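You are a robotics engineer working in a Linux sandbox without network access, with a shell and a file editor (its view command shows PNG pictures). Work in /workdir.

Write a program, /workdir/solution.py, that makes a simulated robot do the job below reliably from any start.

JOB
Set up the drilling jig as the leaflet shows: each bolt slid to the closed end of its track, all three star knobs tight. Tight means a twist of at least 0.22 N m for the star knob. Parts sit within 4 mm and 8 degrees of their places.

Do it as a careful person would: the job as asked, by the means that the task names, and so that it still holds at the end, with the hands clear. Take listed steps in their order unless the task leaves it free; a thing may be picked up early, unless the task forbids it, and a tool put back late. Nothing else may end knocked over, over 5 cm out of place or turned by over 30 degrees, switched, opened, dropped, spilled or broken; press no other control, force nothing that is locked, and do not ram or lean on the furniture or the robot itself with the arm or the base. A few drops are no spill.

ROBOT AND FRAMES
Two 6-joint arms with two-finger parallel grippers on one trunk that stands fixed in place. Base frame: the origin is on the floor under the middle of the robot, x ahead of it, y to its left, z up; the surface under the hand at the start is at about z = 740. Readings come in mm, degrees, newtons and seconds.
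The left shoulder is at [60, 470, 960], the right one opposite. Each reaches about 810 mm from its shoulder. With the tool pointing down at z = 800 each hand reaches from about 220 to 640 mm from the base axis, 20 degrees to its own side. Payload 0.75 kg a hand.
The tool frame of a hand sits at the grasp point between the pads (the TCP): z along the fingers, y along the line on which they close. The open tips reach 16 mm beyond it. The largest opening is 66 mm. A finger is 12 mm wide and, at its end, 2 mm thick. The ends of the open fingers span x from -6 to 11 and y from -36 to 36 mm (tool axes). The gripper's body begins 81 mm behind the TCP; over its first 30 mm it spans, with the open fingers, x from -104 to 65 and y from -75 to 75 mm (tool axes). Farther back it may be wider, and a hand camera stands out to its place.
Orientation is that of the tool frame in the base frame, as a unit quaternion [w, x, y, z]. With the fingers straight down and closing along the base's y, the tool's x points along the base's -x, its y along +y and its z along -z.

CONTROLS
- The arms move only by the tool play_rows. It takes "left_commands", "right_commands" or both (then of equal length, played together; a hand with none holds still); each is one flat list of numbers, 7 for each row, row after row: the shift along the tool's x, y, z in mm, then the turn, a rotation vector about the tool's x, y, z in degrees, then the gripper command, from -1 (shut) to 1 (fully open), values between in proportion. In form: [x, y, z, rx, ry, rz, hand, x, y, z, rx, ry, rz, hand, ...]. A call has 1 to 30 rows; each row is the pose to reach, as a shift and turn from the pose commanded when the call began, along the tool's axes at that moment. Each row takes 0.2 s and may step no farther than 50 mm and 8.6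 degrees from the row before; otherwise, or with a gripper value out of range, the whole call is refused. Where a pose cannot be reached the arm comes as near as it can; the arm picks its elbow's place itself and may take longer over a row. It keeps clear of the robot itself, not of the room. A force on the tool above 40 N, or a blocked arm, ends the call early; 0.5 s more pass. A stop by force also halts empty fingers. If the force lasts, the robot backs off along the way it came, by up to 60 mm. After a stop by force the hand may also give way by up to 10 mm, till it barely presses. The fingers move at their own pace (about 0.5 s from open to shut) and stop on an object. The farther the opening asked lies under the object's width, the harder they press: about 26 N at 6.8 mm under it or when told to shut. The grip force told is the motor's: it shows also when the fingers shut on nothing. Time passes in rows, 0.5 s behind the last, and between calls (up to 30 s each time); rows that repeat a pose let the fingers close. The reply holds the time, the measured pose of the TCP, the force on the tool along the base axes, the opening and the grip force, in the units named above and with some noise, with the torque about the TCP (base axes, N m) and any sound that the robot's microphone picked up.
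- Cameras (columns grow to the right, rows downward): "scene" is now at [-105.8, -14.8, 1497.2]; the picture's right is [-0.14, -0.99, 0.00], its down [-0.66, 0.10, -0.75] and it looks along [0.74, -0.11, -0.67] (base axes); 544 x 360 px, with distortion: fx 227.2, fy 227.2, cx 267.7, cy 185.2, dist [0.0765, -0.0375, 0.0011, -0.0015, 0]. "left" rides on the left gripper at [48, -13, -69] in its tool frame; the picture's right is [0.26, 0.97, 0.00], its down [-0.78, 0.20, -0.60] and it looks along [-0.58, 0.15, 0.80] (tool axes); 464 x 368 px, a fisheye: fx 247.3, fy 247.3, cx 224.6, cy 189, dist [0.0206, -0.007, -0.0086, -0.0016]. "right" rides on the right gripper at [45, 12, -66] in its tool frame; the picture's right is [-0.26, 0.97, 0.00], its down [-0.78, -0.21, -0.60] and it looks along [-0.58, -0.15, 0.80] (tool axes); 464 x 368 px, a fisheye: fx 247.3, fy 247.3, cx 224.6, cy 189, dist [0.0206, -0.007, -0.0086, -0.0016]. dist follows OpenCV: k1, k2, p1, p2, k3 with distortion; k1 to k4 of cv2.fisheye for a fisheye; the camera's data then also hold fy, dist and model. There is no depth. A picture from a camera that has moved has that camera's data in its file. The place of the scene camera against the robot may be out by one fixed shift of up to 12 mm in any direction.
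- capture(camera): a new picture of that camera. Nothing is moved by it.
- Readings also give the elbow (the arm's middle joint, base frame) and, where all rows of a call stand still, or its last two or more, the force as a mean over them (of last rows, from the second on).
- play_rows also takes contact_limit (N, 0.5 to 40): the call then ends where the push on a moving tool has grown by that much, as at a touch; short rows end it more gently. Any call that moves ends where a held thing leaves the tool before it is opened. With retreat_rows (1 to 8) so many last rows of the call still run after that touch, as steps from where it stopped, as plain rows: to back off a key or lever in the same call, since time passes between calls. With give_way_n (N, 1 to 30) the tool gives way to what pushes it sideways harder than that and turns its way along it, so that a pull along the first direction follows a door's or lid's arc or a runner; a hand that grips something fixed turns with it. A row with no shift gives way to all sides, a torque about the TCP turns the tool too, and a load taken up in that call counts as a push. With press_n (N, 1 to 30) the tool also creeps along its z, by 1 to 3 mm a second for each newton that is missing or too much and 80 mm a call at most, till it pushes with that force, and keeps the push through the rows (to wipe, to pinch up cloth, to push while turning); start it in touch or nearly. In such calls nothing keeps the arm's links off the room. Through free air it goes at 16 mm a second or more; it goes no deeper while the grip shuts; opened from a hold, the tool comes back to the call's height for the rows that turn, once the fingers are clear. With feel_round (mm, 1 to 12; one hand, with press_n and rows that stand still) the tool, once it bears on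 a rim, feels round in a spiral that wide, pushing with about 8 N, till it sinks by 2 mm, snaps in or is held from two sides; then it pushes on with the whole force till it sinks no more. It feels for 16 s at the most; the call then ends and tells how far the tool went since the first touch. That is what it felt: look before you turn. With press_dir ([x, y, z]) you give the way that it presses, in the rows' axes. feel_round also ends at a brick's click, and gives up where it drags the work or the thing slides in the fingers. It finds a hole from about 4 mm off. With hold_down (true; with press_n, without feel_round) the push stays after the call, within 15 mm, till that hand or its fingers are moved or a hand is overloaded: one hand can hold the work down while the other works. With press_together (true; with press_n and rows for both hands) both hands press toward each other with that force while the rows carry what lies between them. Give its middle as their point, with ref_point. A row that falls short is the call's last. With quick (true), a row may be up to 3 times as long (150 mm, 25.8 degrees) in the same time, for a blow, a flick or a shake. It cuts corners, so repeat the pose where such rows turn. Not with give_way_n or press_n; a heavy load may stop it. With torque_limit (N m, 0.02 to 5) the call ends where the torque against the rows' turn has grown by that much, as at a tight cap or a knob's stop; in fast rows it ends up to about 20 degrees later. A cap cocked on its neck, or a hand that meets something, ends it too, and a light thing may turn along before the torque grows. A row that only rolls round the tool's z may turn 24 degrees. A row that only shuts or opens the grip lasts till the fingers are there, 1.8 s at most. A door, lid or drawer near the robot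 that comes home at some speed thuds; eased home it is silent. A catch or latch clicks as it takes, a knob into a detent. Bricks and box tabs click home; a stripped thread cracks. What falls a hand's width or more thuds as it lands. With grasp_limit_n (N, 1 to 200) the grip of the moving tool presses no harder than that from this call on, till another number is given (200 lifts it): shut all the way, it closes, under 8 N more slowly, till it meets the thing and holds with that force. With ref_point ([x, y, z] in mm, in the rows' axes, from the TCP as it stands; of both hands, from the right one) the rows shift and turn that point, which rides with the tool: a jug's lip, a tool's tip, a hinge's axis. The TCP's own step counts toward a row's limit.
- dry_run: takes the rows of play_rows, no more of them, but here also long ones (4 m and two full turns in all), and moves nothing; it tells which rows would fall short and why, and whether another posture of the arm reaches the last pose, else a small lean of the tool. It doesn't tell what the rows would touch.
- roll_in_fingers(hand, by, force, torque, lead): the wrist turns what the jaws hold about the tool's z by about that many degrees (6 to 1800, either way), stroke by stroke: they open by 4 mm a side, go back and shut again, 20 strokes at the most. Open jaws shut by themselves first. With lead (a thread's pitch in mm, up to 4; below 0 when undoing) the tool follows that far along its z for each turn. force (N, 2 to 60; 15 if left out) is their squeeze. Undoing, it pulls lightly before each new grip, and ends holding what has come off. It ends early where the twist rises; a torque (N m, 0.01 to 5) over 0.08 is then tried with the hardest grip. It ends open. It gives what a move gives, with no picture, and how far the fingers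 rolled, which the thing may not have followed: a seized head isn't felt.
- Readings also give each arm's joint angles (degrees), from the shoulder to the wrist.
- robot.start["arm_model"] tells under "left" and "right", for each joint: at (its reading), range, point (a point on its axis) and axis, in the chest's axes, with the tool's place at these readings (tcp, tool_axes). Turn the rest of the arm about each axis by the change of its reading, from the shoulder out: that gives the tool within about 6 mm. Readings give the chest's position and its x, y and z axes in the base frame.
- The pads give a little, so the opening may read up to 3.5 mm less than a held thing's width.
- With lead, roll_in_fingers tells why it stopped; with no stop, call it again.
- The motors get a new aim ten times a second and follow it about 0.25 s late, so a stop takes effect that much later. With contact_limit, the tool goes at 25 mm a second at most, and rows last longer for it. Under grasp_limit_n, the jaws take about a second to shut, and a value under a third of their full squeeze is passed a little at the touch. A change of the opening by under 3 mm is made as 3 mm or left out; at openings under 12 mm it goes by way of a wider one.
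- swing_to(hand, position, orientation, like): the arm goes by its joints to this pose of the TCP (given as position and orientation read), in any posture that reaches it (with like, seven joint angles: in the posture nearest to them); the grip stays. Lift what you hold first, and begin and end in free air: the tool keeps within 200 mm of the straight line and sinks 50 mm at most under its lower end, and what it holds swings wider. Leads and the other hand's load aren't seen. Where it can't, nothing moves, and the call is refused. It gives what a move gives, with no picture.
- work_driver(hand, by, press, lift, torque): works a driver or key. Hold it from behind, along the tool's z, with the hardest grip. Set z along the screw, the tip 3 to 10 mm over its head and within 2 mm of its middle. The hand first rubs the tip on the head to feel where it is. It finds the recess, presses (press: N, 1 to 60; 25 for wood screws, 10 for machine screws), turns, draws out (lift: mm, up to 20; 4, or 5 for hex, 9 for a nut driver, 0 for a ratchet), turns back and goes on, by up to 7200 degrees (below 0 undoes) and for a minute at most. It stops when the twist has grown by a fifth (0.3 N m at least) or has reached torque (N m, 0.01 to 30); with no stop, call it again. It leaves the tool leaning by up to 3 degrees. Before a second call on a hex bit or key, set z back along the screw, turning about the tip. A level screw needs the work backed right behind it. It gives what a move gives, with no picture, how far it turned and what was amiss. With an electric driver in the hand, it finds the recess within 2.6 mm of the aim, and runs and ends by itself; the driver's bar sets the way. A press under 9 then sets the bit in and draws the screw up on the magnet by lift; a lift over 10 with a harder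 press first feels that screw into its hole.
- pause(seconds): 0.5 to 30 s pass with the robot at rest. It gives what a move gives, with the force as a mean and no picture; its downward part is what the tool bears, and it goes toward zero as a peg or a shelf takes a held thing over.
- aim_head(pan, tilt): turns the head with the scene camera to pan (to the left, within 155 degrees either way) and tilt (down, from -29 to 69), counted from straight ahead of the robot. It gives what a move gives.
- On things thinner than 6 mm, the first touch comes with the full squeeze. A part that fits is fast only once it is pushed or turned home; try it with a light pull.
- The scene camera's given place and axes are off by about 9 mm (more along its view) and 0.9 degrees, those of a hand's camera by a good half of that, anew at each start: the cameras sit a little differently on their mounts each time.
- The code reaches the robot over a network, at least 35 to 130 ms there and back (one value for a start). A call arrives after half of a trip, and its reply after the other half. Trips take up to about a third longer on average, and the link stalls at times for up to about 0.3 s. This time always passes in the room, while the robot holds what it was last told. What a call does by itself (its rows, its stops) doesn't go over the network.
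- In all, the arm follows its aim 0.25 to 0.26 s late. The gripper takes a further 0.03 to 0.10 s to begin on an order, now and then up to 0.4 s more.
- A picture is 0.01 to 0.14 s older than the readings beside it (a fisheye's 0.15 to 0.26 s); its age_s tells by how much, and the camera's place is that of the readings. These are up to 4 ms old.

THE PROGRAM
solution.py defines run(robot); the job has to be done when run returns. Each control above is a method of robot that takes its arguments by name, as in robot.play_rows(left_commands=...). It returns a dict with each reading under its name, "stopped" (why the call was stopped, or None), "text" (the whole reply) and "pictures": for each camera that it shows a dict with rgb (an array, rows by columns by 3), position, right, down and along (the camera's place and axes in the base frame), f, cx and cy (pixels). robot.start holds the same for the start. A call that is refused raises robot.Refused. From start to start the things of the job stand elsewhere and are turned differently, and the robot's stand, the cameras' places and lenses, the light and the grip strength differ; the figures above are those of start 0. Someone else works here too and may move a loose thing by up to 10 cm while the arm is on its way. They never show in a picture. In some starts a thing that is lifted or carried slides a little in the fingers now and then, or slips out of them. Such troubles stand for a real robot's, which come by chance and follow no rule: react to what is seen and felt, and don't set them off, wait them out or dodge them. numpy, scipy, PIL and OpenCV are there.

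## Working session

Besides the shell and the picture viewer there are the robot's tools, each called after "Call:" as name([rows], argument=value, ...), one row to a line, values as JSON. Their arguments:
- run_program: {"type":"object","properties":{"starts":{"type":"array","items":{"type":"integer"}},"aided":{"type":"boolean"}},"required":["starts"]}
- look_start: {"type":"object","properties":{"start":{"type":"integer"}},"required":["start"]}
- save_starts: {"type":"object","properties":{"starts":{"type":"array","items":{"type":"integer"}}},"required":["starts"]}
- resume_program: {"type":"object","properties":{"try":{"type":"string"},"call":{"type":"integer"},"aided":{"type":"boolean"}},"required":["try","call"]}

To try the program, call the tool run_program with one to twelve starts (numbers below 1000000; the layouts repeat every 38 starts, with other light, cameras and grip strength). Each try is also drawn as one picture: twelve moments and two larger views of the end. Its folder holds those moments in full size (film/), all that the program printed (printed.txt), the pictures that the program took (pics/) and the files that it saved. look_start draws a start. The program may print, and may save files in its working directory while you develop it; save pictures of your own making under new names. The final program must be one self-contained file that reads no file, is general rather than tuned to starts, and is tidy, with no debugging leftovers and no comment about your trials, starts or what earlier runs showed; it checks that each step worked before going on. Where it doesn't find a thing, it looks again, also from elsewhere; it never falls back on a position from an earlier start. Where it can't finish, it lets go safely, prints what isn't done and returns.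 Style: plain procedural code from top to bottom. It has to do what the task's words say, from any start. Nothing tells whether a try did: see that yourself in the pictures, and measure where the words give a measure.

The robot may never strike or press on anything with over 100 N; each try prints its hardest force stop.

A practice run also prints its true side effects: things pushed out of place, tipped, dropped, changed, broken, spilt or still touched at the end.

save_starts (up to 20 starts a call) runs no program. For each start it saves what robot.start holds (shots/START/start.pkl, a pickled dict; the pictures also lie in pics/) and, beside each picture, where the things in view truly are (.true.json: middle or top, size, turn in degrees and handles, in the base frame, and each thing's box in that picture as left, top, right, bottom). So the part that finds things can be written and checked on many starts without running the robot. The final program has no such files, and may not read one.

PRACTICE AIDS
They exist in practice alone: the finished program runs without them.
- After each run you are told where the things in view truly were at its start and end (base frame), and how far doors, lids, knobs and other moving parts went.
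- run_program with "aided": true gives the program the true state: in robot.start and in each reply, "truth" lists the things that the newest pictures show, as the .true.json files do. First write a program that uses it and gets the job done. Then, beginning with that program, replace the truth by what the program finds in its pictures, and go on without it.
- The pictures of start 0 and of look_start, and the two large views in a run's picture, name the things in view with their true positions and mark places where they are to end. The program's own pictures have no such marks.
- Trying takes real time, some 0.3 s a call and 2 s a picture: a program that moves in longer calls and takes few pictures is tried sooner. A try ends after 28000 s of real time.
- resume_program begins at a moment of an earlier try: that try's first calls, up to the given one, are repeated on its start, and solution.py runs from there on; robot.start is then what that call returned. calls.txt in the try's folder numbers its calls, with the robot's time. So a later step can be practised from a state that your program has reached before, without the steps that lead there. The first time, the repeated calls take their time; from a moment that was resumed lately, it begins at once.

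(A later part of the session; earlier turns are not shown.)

```bash
cd /workdir; cut -c1-230 runs/034_start12/notes.txt | head -150
```

```text
[29 89s] scene twice [ 0.1 -0.   0.   0.  -0.   0. ]
[41 108s] parts fe 0.64 kn 0.70 kn 0.70 kn 0.51 bo 0.62 bo 0.60 bo 0.48
[54 134s] parts fe 0.64 kn 0.70 kn 0.70 kn 0.51 bo 0.62 bo 0.60 bo 0.48 st 0.54 in 0.61
[54 134s] place cost 8.0 staying 16.9
[54 134s] drag [479.7 -72.6 740. ] -27.07 -> [415.  -72.6 740. ] -67.07
[56 141s]  base [-2.8 -1.6 -1.7 -0.2  0.3  0. ] 0.86 [8.7 8.6]
[68 165s]  base [ 0.8 -1.4 -0.4 -0.2 -0.4  2. ] 0.89 [8.7 9.1]
[68 165s]  dragged to [420.4 -77.  740. ] -64.4
[68 165s] place cost 4.63 staying 4.97
[68 165s] checkpoint 68 cpu 22
[68 165s] STEP the insert
[68 165s] take insert right cost 0.0 grip 3 lean 2.7 to None
[70 172s]  loose insert True [ 489.3 -441.3  751.6] moved [-1.1 -0.1 -2.1 -0.7  2.7 -0.8] m 0.84 tilt 0.19
[76 180s]  took True w 49.0
[76 180s] checkpoint 76 cpu 22
[78 184s]  load insert w 49.0 moved [ 1.2  0.  -0.2 -0.1 -1.1 -0.3] m 0.79
[78 184s]  base [-1.1 -0.5 -1.1 -0.3 -0.2 -0. ] 0.86 [8.3 9.2]
[83 189s]  load insert w 49.0 moved [-0.1  0.   0.  -0.   0.1  0. ] m 0.76
[83 189s]  base [-0.4 -0.6 -1.2 -0.3 -0.2  0.1] 0.88 [8.7 9.4]
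[83 189s]  hover 0 0 0 [-1.5 -1.2  1.9 -0.5  0.4 -0.1]
[86 192s]   sink [-0.4  0.3  1.7 -0.2  0.2  0.1] -3.17
[88 193s]   sink [ 0.2 -0.3  0.6 -0.2 -0.2  0.1] -1.81
[89 194s]   sink [ 0.2 -0.3  0.2 -0.2 -0.2  0.1] 0.29
[90 195s]   sink [ 0.7 -0.1 -0.5 -0.2 -0.3  0. ] 2.09
[91 196s]   sink [ 0.5 -0.1 -4.6 -0.2 -0.3  0. ] 0.47
[93 198s]   sink [ 0.5  0.3 -0.8 -0.1 -0.3 -0. ] 0.73
[97 203s]  base [ 0.8  1.1  0.3 -0.1 -0.3  0. ] 0.89 [8.6 9. ]
[97 203s]  seat [ 0.3 -0.1  0.7  0.9 -0.1  0. ] 0.61
[97 203s]    true insert [ 21 -42  20] -90 0;
[97 203s] checkpoint 97 cpu 23
[97 203s] STEP the first bolt
[97 203s] take bolt left cost 0.0 grip 9 lean 0.63 to None
[100 213s]  loose bolt True [503.1 164.3 768.9] moved [-2.7 -0.8 -0.2 -0.6  0.2  3.8] m 0.49 tilt 0.15
[104 218s]  took True w 6.1
[104 218s] checkpoint 104 cpu 23
[106 222s]  load bolt w 6.1 moved [-0.3 -0.2 -0.2 -0.3  2.6  0.4] m 0.61
[106 222s]  base [ 0.6  2.   0.2 -0.1 -0.  -0.1] 0.85 [9.  8.5]
[113 228s]  base [ 0.6 -0.5  0.5 -0.1 -0.1 -0.1] 0.73 [8.8 7.9]
[113 228s]  stood [-1.3  0.4  0.   0.2  0.1  0.3] 0.6 w 44.2
[118 232s]  base [-0.3  0.5  0.5 -0.2 -0.   0. ] 0.81 [9.  8.4]
[118 232s]  stood [-0.6  0.8  0.   0.   0.   0.8] 0.59 w 6.1
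[118 232s]  yerr -1.05 tilt 0 at [ 2.6 -0.  18.9] lean 0.93 elbow 71.19 head -179.5
[125 239s]  base [ 0.5 -0.2  0.8 -0.2 -0.1 -0.1] 0.87 [8.7 9.1]
[138 257s]  FEED 0.5/3.3(0.1) 2.6/0.0(0.4) 4.0/-0.3(0.8) 5.2/-0.2(1.1) 6.7/-0.1(1.2) 7.2/-0.8(1.3) 9.0/-0.8(0.9) 11.1/-0.8(0.6) w 7.1
[139 257s]  base [ 0.4  0.6  0.8 -0.1 -0.4  0.5] 0.85 [8.6 7.9]
[139 257s]  NOSE [-0.9 11.6 -0.3 -0.4]
[143 264s]  FEED 11.6/-0.3(0.0) 15.4/-0.1(1.0) 19.4/0.1(0.1) 25.1/0.1(0.5) 27.1/0.3(1.3) w 7.1
[144 264s]  base [-0.8 -0.8  0.6 -0.1 -0.1 -0.2] 0.81 [8.3 8.1]
[144 264s]  NOSE [ 1.  27.8  0.1 -0.1]
[146 267s] push 0 0.08 12.16
[148 269s]  base [-0.5  0.1  0.4 -0.1  0.  -0.1] 0.82 [8.4 8.5]
[148 269s]  in track [   0.1 -151.1    0.1   -0.     0.1    0. ] 0.52
[158 284s]  base [ 0.3  0.6 -0.3 -0.  -0.1  0. ] 0.76 [8.7 6. ]
[164 290s]  base [-0.7 -0.1 -1.2 -0.1  0.   0. ] 0.77 [8.4 6.3]
[164 290s]  in track [0.1 0.9 0.  0.5 0.2 0. ] 0.53
[164 290s]    true insert [ 21 -42  20] -90 0; bolt [-100   68   38] 0 0;
[164 290s] checkpoint 164 cpu 26
[164 290s] STEP the second bolt
[164 290s] take bolt left cost 4.12 grip 14 lean 10.59 to (array([355., -40., 766.]), 0)
[166 297s]  loose bolt True [621.2 289.1 759.6] moved [-1.  -0.2 -0.1  2.4  0.8  2.5] m 0.41 tilt 0.13
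[171 304s]  took True w 6.1
[174 313s]  load bolt w 6.1 moved [-0.3  0.1 -0.8 -0.1  1.2 -1.9] m 0.32
[177 319s] take bolt right cost 0.0 grip 9 lean 0.0 to None
[180 330s]  loose bolt True [358.5 -44.6 785.3] moved [ 2.1 -0.5 -0.7 -0.   0.1 -0.8] m 0.44 tilt 0.11
[187 338s]  took True w 6.1
[187 338s] checkpoint 187 cpu 28
[189 342s]  load bolt w 6.1 moved [ 1.1  0.1  0.6  0.1  1.4 -0.6] m 0.28
[189 342s]  base [ 1.5 -1.9 -1.   0.2 -0.3  0.1] 0.78 [8.8 8. ]
[197 349s]  base [-0.6 -0.5 -1.   0.2 -0.3  0. ] 0.85 [9.  8.7]
[197 349s]  stood [  1.4  -0.2  -0.    0.   -0.1 -11. ] 0.7 w 44.2
[202 353s]  base [ 0.2 -0.5 -1.2  0.1 -0.3 -0. ] 0.7 [9.  8.1]
[202 353s]  stood [ 0.6  0.8 -0.   0.  -0.1 -0.6] 0.49 w 6.1
[202 353s]  yerr 1.33 tilt 0 at [ 2.8 -0.  13.7] lean 0.97 elbow 101.11 head -10.83
[207 358s]  base [-1.5  0.9 -0.3  0.2 -0.3  0.1] 0.76 [8.4 7.3]
[223 380s]  FEED 0.9/3.1(1.2) 0.3/-0.6(2.0) 1.4/-0.9(1.3) 2.6/-1.0(1.7) 4.3/-0.7(0.7) 5.9/-0.8(1.4) 6.6/-0.8(1.6) 7.1/-0.8(1.6) 9.1/-0.6(1.0) 10.7/-0.6(1.3) w 7.1
[224 380s]  base [-0.4  0.3 -0.1  0.3 -0.2  0.1] 0.77 [8.6 6.9]
[224 380s]  NOSE [ 1.8 10.3 -0.7 -0.2]
[227 385s]  FEED 10.3/-0.7(-0.1) 13.4/-0.5(3.5) 15.5/-0.3(1.8) 17.9/-0.6(1.2) w 7.1
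[228 385s]  base [ 0.6  0.  -0.3  0.3 -0.3 -0.2] 0.8 [8.5 9.2]
[228 385s]  NOSE [ 1.3 18.  -0.5 -0.3]
[230 389s]  FEED 18.0/-0.5(-0.2) 23.6/-0.4(1.7) 26.1/-0.5(1.0) w 7.1
[231 389s]  base [-0.1 -0.6 -0.4  0.2 -0.2  0.1] 0.78 [8.4 8.7]
[231 389s]  NOSE [ 1.7 26.  -0.4 -0.1]
[233 392s] push 1 0.15 12.16
[235 394s]  base [ 1.3  0.7 -0.8  0.3 -0.3 -0.2] 0.76 [8.1 7.4]
[235 394s]  in track [  -0.  -153.     0.    -0.9   -0.     0. ] 0.59
[244 408s]  base [ 2.3 -2.9 -4.2  0.3 -0.3 -0. ] 0.74 [8.7 3.7]
[250 414s]  base [ 0.5  1.2 -3.9 -0.  -0.2  0.2] 0.8 [8.2 7. ]
[250 414s]  in track [ 0.   1.2 -0.1  0.9  0.   0. ] 0.44
[250 414s]    true insert [ 21 -43  20] -89 0; bolt [-100   68   38] 0 0; bolt [101  69  38] -179 0;
[250 414s] checkpoint 250 cpu 30
[250 414s] STEP the fence
[250 414s] take fence right cost 0.0 grip 10 lean 1.37 to None
[252 419s]  loose fence True [ 491.9 -324.3  763.4] moved [ 1.8 -2.1  2.2 -0.7  0.3  1. ] m 0.7 tilt 0.61
[256 425s]  took True w 29.9
[256 425s] checkpoint 256 cpu 31
[258 430s]  load fence w 29.9 moved [ 0.3 -0.1  0.2  0.1  0.4 -0.2] m 0.53
[258 430s]  base [-0.4  2.2 -1.5 -0.1 -0.1 -0. ] 0.89 [8.8 8.8]
[262 434s]  load fence w 29.9 moved [ 0.  -0.   0.1  0.1 -0.1 -0. ] m 0.54
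[262 434s]  base [-0.  -0.3 -1.8 -0.1 -0.1  0. ] 0.9 [9. 9.]
[262 434s]  hover 0 0 0 [ 1.1 -1.8  4.2 -0.1  0.3  0.1]
[265 436s]   sink [ 0.4 -1.3  3.  -0.   0.5 -0.1] -3.14
[267 438s]   sink [ 1.8  1.8  2.2  0.6  0.3 -0.1] -1.38
[269 440s]   sink [-1.3 -0.7 -0.3  0.1  0.9  0.1] -0.96
[270 441s]   sink [-0.4  0.  -0.3  0.2  0.7  0.1] 1.55
[271 442s]   sink [ 0.3  0.6 -2.8  0.3  0.6  0.2] 1.5
[272 442s]   sink [ 0.6  1.2 -4.8  0.4  0.6  0.3] 2.05
[276 447s]   sink [-0.7  3.9 19.5  0.3 -0.3  0.4] 21.02
[277 450s]   sink [ 0.4  4.7 18.8  0.4 -0.9  0.4] 20.27
[278 452s]   sink [ 0.3  4.7 18.3  0.1 -0.9  0.4] 19.81
[282 459s]  base [-0.6 -0.8 -1.1 -0.3 -0.3  0.1] 0.38 [8.  1.5]
[282 459s]    fence [-0.1 -0.6 -0.   0.  -0.   0.8] 0.09
[282 459s]  seat [ 0.  -0.3 -1.1 -0.4 -1.3  1.4] 0.12
[282 459s] PRINT Trouble: the fence does not lie on its seat
[284 464s]  base [-1.8  0.8  0.5 -0.  -0.3 -0.2] 0.78 [7.8 8.7]
[292 475s] parts kn 0.70 kn 0.70 kn 0.51 bo 0.44 bo 0.60 bo 0.49 st 0.54 in 0.84 fe 0.48
[292 475s] checkpoint 292 cpu 46
[292 475s] STEP the first bolt
[292 475s] push 0 inf 36.05
[292 475s] PRINT Trouble: the first bolt cannot be reached
[294 488s]  base [ 0.1  0.1  0.5 -0.  -0.3 -0. ] 0.88 [8.5 9. ]
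[294 488s] checkpoint 294 cpu 46
[294 488s] STEP the first bolt
[294 488s] push 0 inf 36.05
[294 488s] PRINT Trouble: the first bolt cannot be reached
[296 490s]  base [-0.1 -0.2  0.3 -0.  -0.3  0. ] 0.88 [8.6 9. ]
[296 490s] checkpoint 296 cpu 46
[296 490s] STEP the first bolt
[296 490s] push 0 inf 36.05
[296 490s] PRINT Trouble: the first bolt cannot be reached
[298 493s]  base [ 0.4  0.4  0.3 -0.  -0.3 -0. ] 0.87 [8.5 8.9]
[298 493s] checkpoint 298 cpu 47
[298 493s] STEP the first bolt
[298 493s] push 0 inf 36.05
[298 493s] PRINT Trouble: the first bolt cannot be reached
[300 495s]  base [-0.4 -0.2  0.4 -0.  -0.3 -0. ] 0.88 [8.7 8.9]
[300 495s] checkpoint 300 cpu 47
[300 495s] STEP the first bolt
[300 495s] push 0 inf 36.05
[300 495s] PRINT Trouble: the first bolt cannot be reached
[302 497s]  base [-0.1  0.2  0.3 -0.  -0.3  0. ] 0.88 [8.5 8.9]
[302 497s] checkpoint 302 cpu 47
[302 497s] STEP the first bolt
[302 497s] push 0 inf 36.05
[302 497s] PRINT Trouble: the first bolt cannot be reached
[304 500s]  base [ 0.2 -0.3  0.5 -0.1 -0.3  0. ] 0.88 [8.6 9. ]
[304 500s] checkpoint 304 cpu 47
[304 500s] STEP the first bolt
[304 500s] push 0 inf 36.05
[304 500s] PRINT Trouble: the first bolt cannot be reached
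```

```bash
cd /workdir; cut -c1-230 runs/034_start13/notes.txt | head -150
```

```text
[27 74s] scene twice [-0.1  1.5  1.9  0.  -0.   0.1]
[39 93s] parts fe 0.67 kn 0.80 kn 0.78 kn 0.75 bo 0.67 bo 0.54 bo 0.33
[52 121s] parts fe 0.67 kn 0.80 kn 0.78 kn 0.75 bo 0.67 bo 0.54 bo 0.33 st 0.84 in 0.52
[52 121s] place cost 6.1 staying 30.85
[52 121s] drag [527.9  25.3 740. ] 88.84 -> [409.    5.3 740. ] 88.84
[55 133s]  base [-0.1  0.7  1.8  0.2 -0.2 -0. ] 0.83 [8.7 7.2]
[68 154s]  base [ -5.9 -16.    1.    0.2   0.    6.4] 0.87 [8.6 7.8]
[68 154s]  dragged to [443.7   9.7 740. ] 97.65
[68 154s] place cost 5.98 staying 13.57
[68 154s] drag [443.7   9.7 740. ] 97.65 -> [394.    9.7 740. ] 87.65
[70 160s]  base [ 1.5 -2.4  0.8 -0.1 -0.4 -0.1] 0.85 [6.9 7.8]
[81 178s]  base [ 1.5  2.4  0.7  0.1 -0.2  0.4] 0.88 [8.6 8.2]
[81 178s]  dragged to [407.1  15.5 740. ] 90.04
[81 178s] place cost 4.85 staying 5.94
[81 178s] checkpoint 81 cpu 27
[81 178s] STEP the insert
[81 178s] take insert right cost 2.17 grip 6 lean 29.07 to None
[84 190s]  loose insert True [ 406.8 -347.7  752.8] moved [ 1.5 -5.3 -1.4 -1.1 -1.6  1.2] m 0.86 tilt 0.16
[89 197s]  took True w 49.0
[89 197s] checkpoint 89 cpu 28
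[91 202s]  load insert w 49.0 moved [-0.4  0.1  2.   0.3  1.1 -0.3] m 0.8
[91 202s]  base [ 1.6 -4.2  3.1 -0.3 -0.   0. ] 0.92 [9.  9.4]
[97 207s]  load insert w 49.0 moved [ 0.8 -0.  -0.4 -0.2 -0.9  0.1] m 0.93
[97 207s]  base [ 0.3  0.   3.2 -0.3 -0.1 -0. ] 0.93 [9.1 9.3]
[97 207s]  hover 0 0 0 [-0.4 -1.9  4.1  0.1 -0.7  0. ]
[100 210s]   sink [ 0.2 -1.2  3.8 -0.1 -0.9 -0.4] -0.99
[102 212s]   sink [-0.3  0.5  2.   0.2 -0.9  0.1] -0.25
[104 213s]   sink [-0.4 -0.1  0.7  0.2 -1.   0. ] 0.81
[106 215s]   sink [-0.4 -0.1  0.7  0.1 -1.   0.1] 3.05
[108 217s]   sink [-0.7  1.1 -2.4  0.2 -1.4  0. ] 2.25
[109 218s]   sink [ 0.1  2.1 -4.5  0.5 -1.5 -0. ] 2.58
[111 219s]   sink [-0.2  1.5  2.5 -0.  -1.5  0.1] 3.98
[112 222s]   sink [-0.9  0.3  0.1 -0.2 -1.3 -0.2] 1.55
[118 240s]  base [-2.8  5.1  1.1  0.1 -0.2 -0.1] 0.9 [8.7 9.3]
[118 240s]  seat [ 0.2 -0.2  0.3 -1.3 -0.3  0. ] 0.69
[118 240s]    true insert [ 20 -42  20] -90 0;
[118 240s] place cost 5.09 staying 5.46
[118 240s] checkpoint 118 cpu 30
[118 240s] STEP the first bolt
[118 240s] take bolt left cost 5.92 grip 9 lean 1.18 to (array([339., -20., 766.]), 0)
[120 247s]  loose bolt True [500.8 290.3 768.6] moved [-1.3 -1.3  0.2 -0.1  1.  -3.9] m 0.64 tilt 0.15
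[124 253s]  took True w 6.5
[127 260s]  load bolt w 6.5 moved [ 1.6 -0.   1.3 -0.3  1.  -0.3] m 0.55
[130 266s] take bolt right cost 1.92 grip 2 lean 10.0 to None
[135 286s]  loose bolt True [342.5 -18.1 786.2] moved [-0.3 -2.4  0.2 -0.   0.1  2.1] m 0.6 tilt 0.1
[141 293s]  took True w 6.1
[141 293s] checkpoint 141 cpu 32
[143 297s]  load bolt w 6.1 moved [ 0.4  0.2  1.1  0.1 -1.4 -0.9] m 0.74
[143 297s]  base [-0.7  0.4 -0.3 -0.1  0.1  0.1] 0.92 [9.4 8. ]
[152 305s]  base [ 0.   0.3 -0.3 -0.1  0.4 -0.1] 0.9 [9.3 7.8]
[152 305s]  stood [-0.7  0.9 -0.  -0.1  0.1  0.6] 0.61 w 44.5
[157 309s]  base [ 0.4 -0.4  0.3 -0.1  0.   0.1] 0.9 [9.4 5.3]
[157 309s]  stood [ 0.6  0.  -0.  -0.3  0.  -1. ] 0.65 w 6.5
[157 309s]  yerr 1.61 tilt 0 at [ 4.1 -0.1 16.2] lean 10.02 elbow 70.22 head 170.59
[163 315s]  base [ 1.3 -1.7  1.4 -0.1 -0.1 -0.3] 0.91 [9.1 9.2]
[175 331s]  FEED -0.8/6.1(-1.6) 2.9/2.2(-1.0) 3.9/2.2(-1.6) 7.1/0.7(-0.1) 8.3/0.8(0.5) 8.7/1.0(1.2) 10.3/1.2(0.3) w 7.6
[176 331s]  base [-1.   2.1  1.6 -0.2 -0.1 -0.4] 0.92 [9.2 9.4]
[176 331s]  NOSE [-1.6  8.2  0.9  0.1]
[180 337s]  FEED 8.2/0.9(1.9) 8.3/0.8(-0.4) 10.4/0.8(0.2) 14.1/2.1(0.5) 16.0/3.0(0.1) w 8.7
[181 337s]  base [-1.4  4.2  1.2 -0.3 -0.1 -1.2] 0.92 [9.2 9.4]
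[181 337s]  NOSE [-1.1 10.3  3.1  1. ]
[185 344s]  FEED 10.3/3.1(1.7) 11.9/3.8(2.1) 14.4/4.3(1.7) 15.9/4.6(0.9) 19.2/5.1(0.5) w 9.5
[186 344s]  base [-0.1  5.9  1.2 -0.2 -0.1 -1.3] 0.92 [9.2 9.2]
[186 344s]  NOSE [ 0.1 11.5  5.2  1.3]
[193 357s]  FEED 11.5/5.2(1.4) 14.0/5.9(1.3) 17.6/6.2(2.1) 19.9/6.8(2.2) 21.4/7.1(1.8) 23.5/7.2(1.2) 25.9/7.5(2.1) 27.3/7.5(1.9) w 13.3
[194 357s]  base [ 1.3  6.4  0.8 -0.2 -0.1 -2.2] 0.88 [9.2 7.1]
[194 357s]  NOSE [-0.6 17.5  7.9  2.1]
[198 364s]  FEED 17.5/7.9(3.0) 20.3/8.4(2.2) 21.4/8.6(2.2) 24.0/8.7(1.7) 26.2/8.9(2.7) w 16.3
[199 364s]  base [ 1.   2.3  0.9 -0.  -0.1 -1.1] 0.91 [9.2 8.9]
[199 364s]  NOSE [-2.3 22.6  8.7  1.4]
[203 372s]   <play_rows> stopped in row 5 (right hand): the held thing left the tool 
[203 372s] PRINT Trouble: the right arm was stopped (stopped in row 5 (right hand): the held thing left the tool; the commanded pose is now the measured one)
[205 377s] PRINT Trouble: the bolt has left the fingers
[211 394s]  base [27.6 54.2 -0.2 -1.1 -0.3 -5.8] 0.9 [8.7 9. ]
[219 406s] parts fe 0.67 kn 0.80 kn 0.78 kn 0.75 bo 0.67 bo 0.54 st 0.84 in 0.86 bo 0.31
[219 406s] place cost 4.17 staying 7.81
[219 406s] drag [335.9  49.4 740. ] 77.88 -> [364.   49.4 740. ] 77.88
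[221 414s]  base [-1.4 -0.1  1.1 -0.7 -0.1  0.2] 0.84 [8.3 9. ]
[228 425s]   <play_rows> stopped in row 7 (left hand): the force on the tool passed its limit at 40 N (the readings are from after the stop) 
[228 425s] PRINT Trouble: the left arm was stopped (stopped in row 7 (left hand): the force on the tool passed its limit at 40 N (the readings are from after the stop); the commanded pose is now the measured one)
[232 431s]  base [ 2.1 -0.8 -1.1 -0.8 -0.4 -0.3] 0.89 [8.6 8.5]
[232 431s] place cost 4.17 staying 7.55
[232 431s] drag [336.9  49.9 740. ] 77.72 -> [364.   49.9 740. ] 77.72
[234 436s]  base [-1.6 -0.4  1.3 -0.7 -0.1 -0.1] 0.84 [8.3 8.9]
[241 446s]   <play_rows> stopped in row 6 (left hand): the force on the tool passed its limit at 40 N (the readings are from after the stop) 
[241 446s] PRINT Trouble: the left arm was stopped (stopped in row 6 (left hand): the force on the tool passed its limit at 40 N (the readings are from after the stop); the commanded pose is now the measured one)
[245 452s]  base [ 2.2  0.4 -1.  -0.8 -0.5  0.1] 0.88 [8.6 8.4]
[245 452s] place cost 4.19 staying 7.51
[245 452s] drag [337.   50.5 740. ] 77.8 -> [364.   50.5 740. ] 77.8
[247 458s]  base [-1.7 -0.4  1.4 -0.7 -0.1 -0. ] 0.84 [8.3 9. ]
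[254 467s]   <play_rows> stopped in row 5 (left hand): the force on the tool passed its limit at 40 N (the readings are from after the stop) 
[254 467s] PRINT Trouble: the left arm was stopped (stopped in row 5 (left hand): the force on the tool passed its limit at 40 N (the readings are from after the stop); the commanded pose is now the measured one)
[258 473s]  base [ 2.   0.3 -1.1 -0.8 -0.4  0.1] 0.88 [8.5 8.3]
[258 473s] place cost 4.2 staying 7.45
[258 473s] drag [337.3  50.7 740. ] 77.9 -> [364.   50.7 740. ] 77.9
[260 479s]  base [-1.4 -0.2  1.5 -0.7 -0.1 -0. ] 0.85 [8.4 8.9]
[268 490s]   <play_rows> stopped in row 6 (left hand): the force on the tool passed its limit at 40 N (the readings are from after the stop) 
[268 490s] PRINT Trouble: the left arm was stopped (stopped in row 6 (left hand): the force on the tool passed its limit at 40 N (the readings are from after the stop); the commanded pose is now the measured one)
[272 496s]  base [ 2.   0.1 -1.3 -0.8 -0.4  0. ] 0.87 [8.5 8.2]
[272 496s] place cost 4.22 staying 7.39
[272 496s] drag [337.5  51.3 740. ] 77.92 -> [364.   51.3 740. ] 77.92
[274 501s]  base [-1.7 -0.4  1.3 -0.7 -0.1 -0. ] 0.84 [8.4 9. ]
[279 509s]   <play_rows> stopped in row 6 (left hand): the force on the tool passed its limit at 40 N (the readings are from after the stop) 
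[279 509s] PRINT Trouble: the left arm was stopped (stopped in row 6 (left hand): the force on the tool passed its limit at 40 N (the readings are from after the stop); the commanded pose is now the measured one)
[283 516s]  base [ 1.5  0.4 -1.3 -0.8 -0.4  0. ] 0.88 [8.5 8.4]
[283 516s] place cost 4.21 staying 7.4
[283 516s] drag [337.5  51.1 740. ] 77.95 -> [364.   51.1 740. ] 77.95
[285 521s]  base [-1.6 -0.2  1.4 -0.7 -0.2 -0.1] 0.85 [8.4 9. ]
[292 531s]   <play_rows> stopped in row 6 (left hand): the force on the tool passed its limit at 40 N (the readings are from after the stop) 
[292 531s] PRINT Trouble: the left arm was stopped (stopped in row 6 (left hand): the force on the tool passed its limit at 40 N (the readings are from after the stop); the commanded pose is now the measured one)
[296 537s]  base [ 2.7  0.2 -1.1 -0.8 -0.4  0.2] 0.88 [8.5 8.5]
[296 537s] place cost 4.25 staying 7.33
[296 537s] drag [337.8  52.1 740. ] 78.1 -> [364.   52.1 740. ] 78.1
[298 542s]  base [-1.7 -0.7  1.4 -0.7 -0.1 -0. ] 0.84 [8.4 8.9]
[305 552s]   <play_rows> stopped in row 6 (left hand): the force on the tool passed its limit at 40 N (the readings are from after the stop) 
[305 552s] PRINT Trouble: the left arm was stopped (stopped in row 6 (left hand): the force on the tool passed its limit at 40 N (the readings are from after the stop); the commanded pose is now the measured one)
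[309 558s]  base [ 2.   0.6 -1.3 -0.8 -0.4  0. ] 0.88 [8.4 8.4]
[309 558s] place cost 4.26 staying 7.3
[309 558s] drag [337.9  52.4 740. ] 78.14 -> [364.   52.4 740. ] 78.14
[311 564s]  base [-1.4 -0.3  1.5 -0.6 -0.  -0. ] 0.84 [8.3 9.1]
[319 574s]   <play_rows> stopped in row 6 (left hand): the force on the tool passed its limit at 40 N (the readings are from after the stop) 
[319 574s] PRINT Trouble: the left arm was stopped (stopped in row 6 (left hand): the force on the tool passed its limit at 40 N (the readings are from after the stop); the commanded pose is now the measured one)
[323 581s]  base [ 1.6  0.3 -1.2 -0.8 -0.4  0.1] 0.88 [8.5 8.5]
[323 581s] place cost 4.27 staying 7.28
[323 581s] drag [338.   52.5 740. ] 78.24 -> [364.   52.5 740. ] 78.24
[325 586s]  base [-1.5 -0.6  1.1 -0.7 -0.  -0.1] 0.83 [8.3 8.6]
[330 594s]   <play_rows> stopped in row 6 (left hand): the force on the tool passed its limit at 40 N (the readings are from after the stop) 
[330 594s] PRINT Trouble: the left arm was stopped (stopped in row 6 (left hand): the force on the tool passed its limit at 40 N (the readings are from after the stop); the commanded pose is now the measured one)
[334 601s]  base [ 1.6  0.3 -1.3 -0.8 -0.4  0.1] 0.88 [8.5 8.5]
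[334 601s] place cost 4.26 staying 7.22
[334 601s] drag [338.2  52.5 740. ] 78.2 -> [364.   52.5 740. ] 78.2
[336 606s]  base [-1.7 -0.1  1.3 -0.7 -0.1 -0. ] 0.85 [8.4 8.9]
[342 615s]   <play_rows> stopped in row 6 (left hand): the force on the tool passed its limit at 40 N (the readings are from after the stop) 
[342 615s] PRINT Trouble: the left arm was stopped (stopped in row 6 (left hand): the force on the tool passed its limit at 40 N (the readings are from after the stop); the commanded pose is now the measured one)
[346 622s]  base [ 1.9  0.1 -1.  -0.8 -0.4  0.1] 0.88 [8.5 8.5]
[346 622s] place cost 4.28 staying 7.21
[346 622s] drag [338.3  52.7 740. ] 78.25 -> [364.   52.7 740. ] 78.25
[348 627s]  base [-1.7 -0.2  1.4 -0.7 -0.1 -0.1] 0.84 [8.3 9. ]
[355 637s]   <play_rows> stopped in row 6 (left hand): the force on the tool passed its limit at 40 N (the readings are from after the stop) 
[355 637s] PRINT Trouble: the left arm was stopped (stopped in row 6 (left hand): the force on the tool passed its limit at 40 N (the readings are from after the stop); the commanded pose is now the measured one)
[359 643s]  base [ 1.9  0.3 -1.3 -0.8 -0.4  0.1] 0.88 [8.5 8.4]
[359 643s] place cost 4.28 staying 7.21
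[359 643s] drag [338.3  52.9 740. ] 78.27 -> [364.   52.9 740. ] 78.27
[361 648s]  base [-1.6 -0.2  1.3 -0.6 -0.1 -0. ] 0.84 [8.4 8.9]
[368 658s]   <play_rows> stopped in row 6 (left hand): the force on the tool passed its limit at 40 N (the readings are from after the stop) 
[368 658s] PRINT Trouble: the left arm was stopped (stopped in row 6 (left hand): the force on the tool passed its limit at 40 N (the readings are from after the stop); the commanded pose is now the measured one)
[372 664s]  base [ 1.9  0.3 -1.2 -0.8 -0.4  0.1] 0.88 [8.5 8.3]
[372 664s] place cost 4.3 staying 7.21
[372 664s] drag [338.3  53.2 740. ] 78.33 -> [364.   53.2 740. ] 78.33
[374 669s]  base [-1.5 -0.4  1.5 -0.6 -0.  -0. ] 0.84 [8.3 8.9]
```

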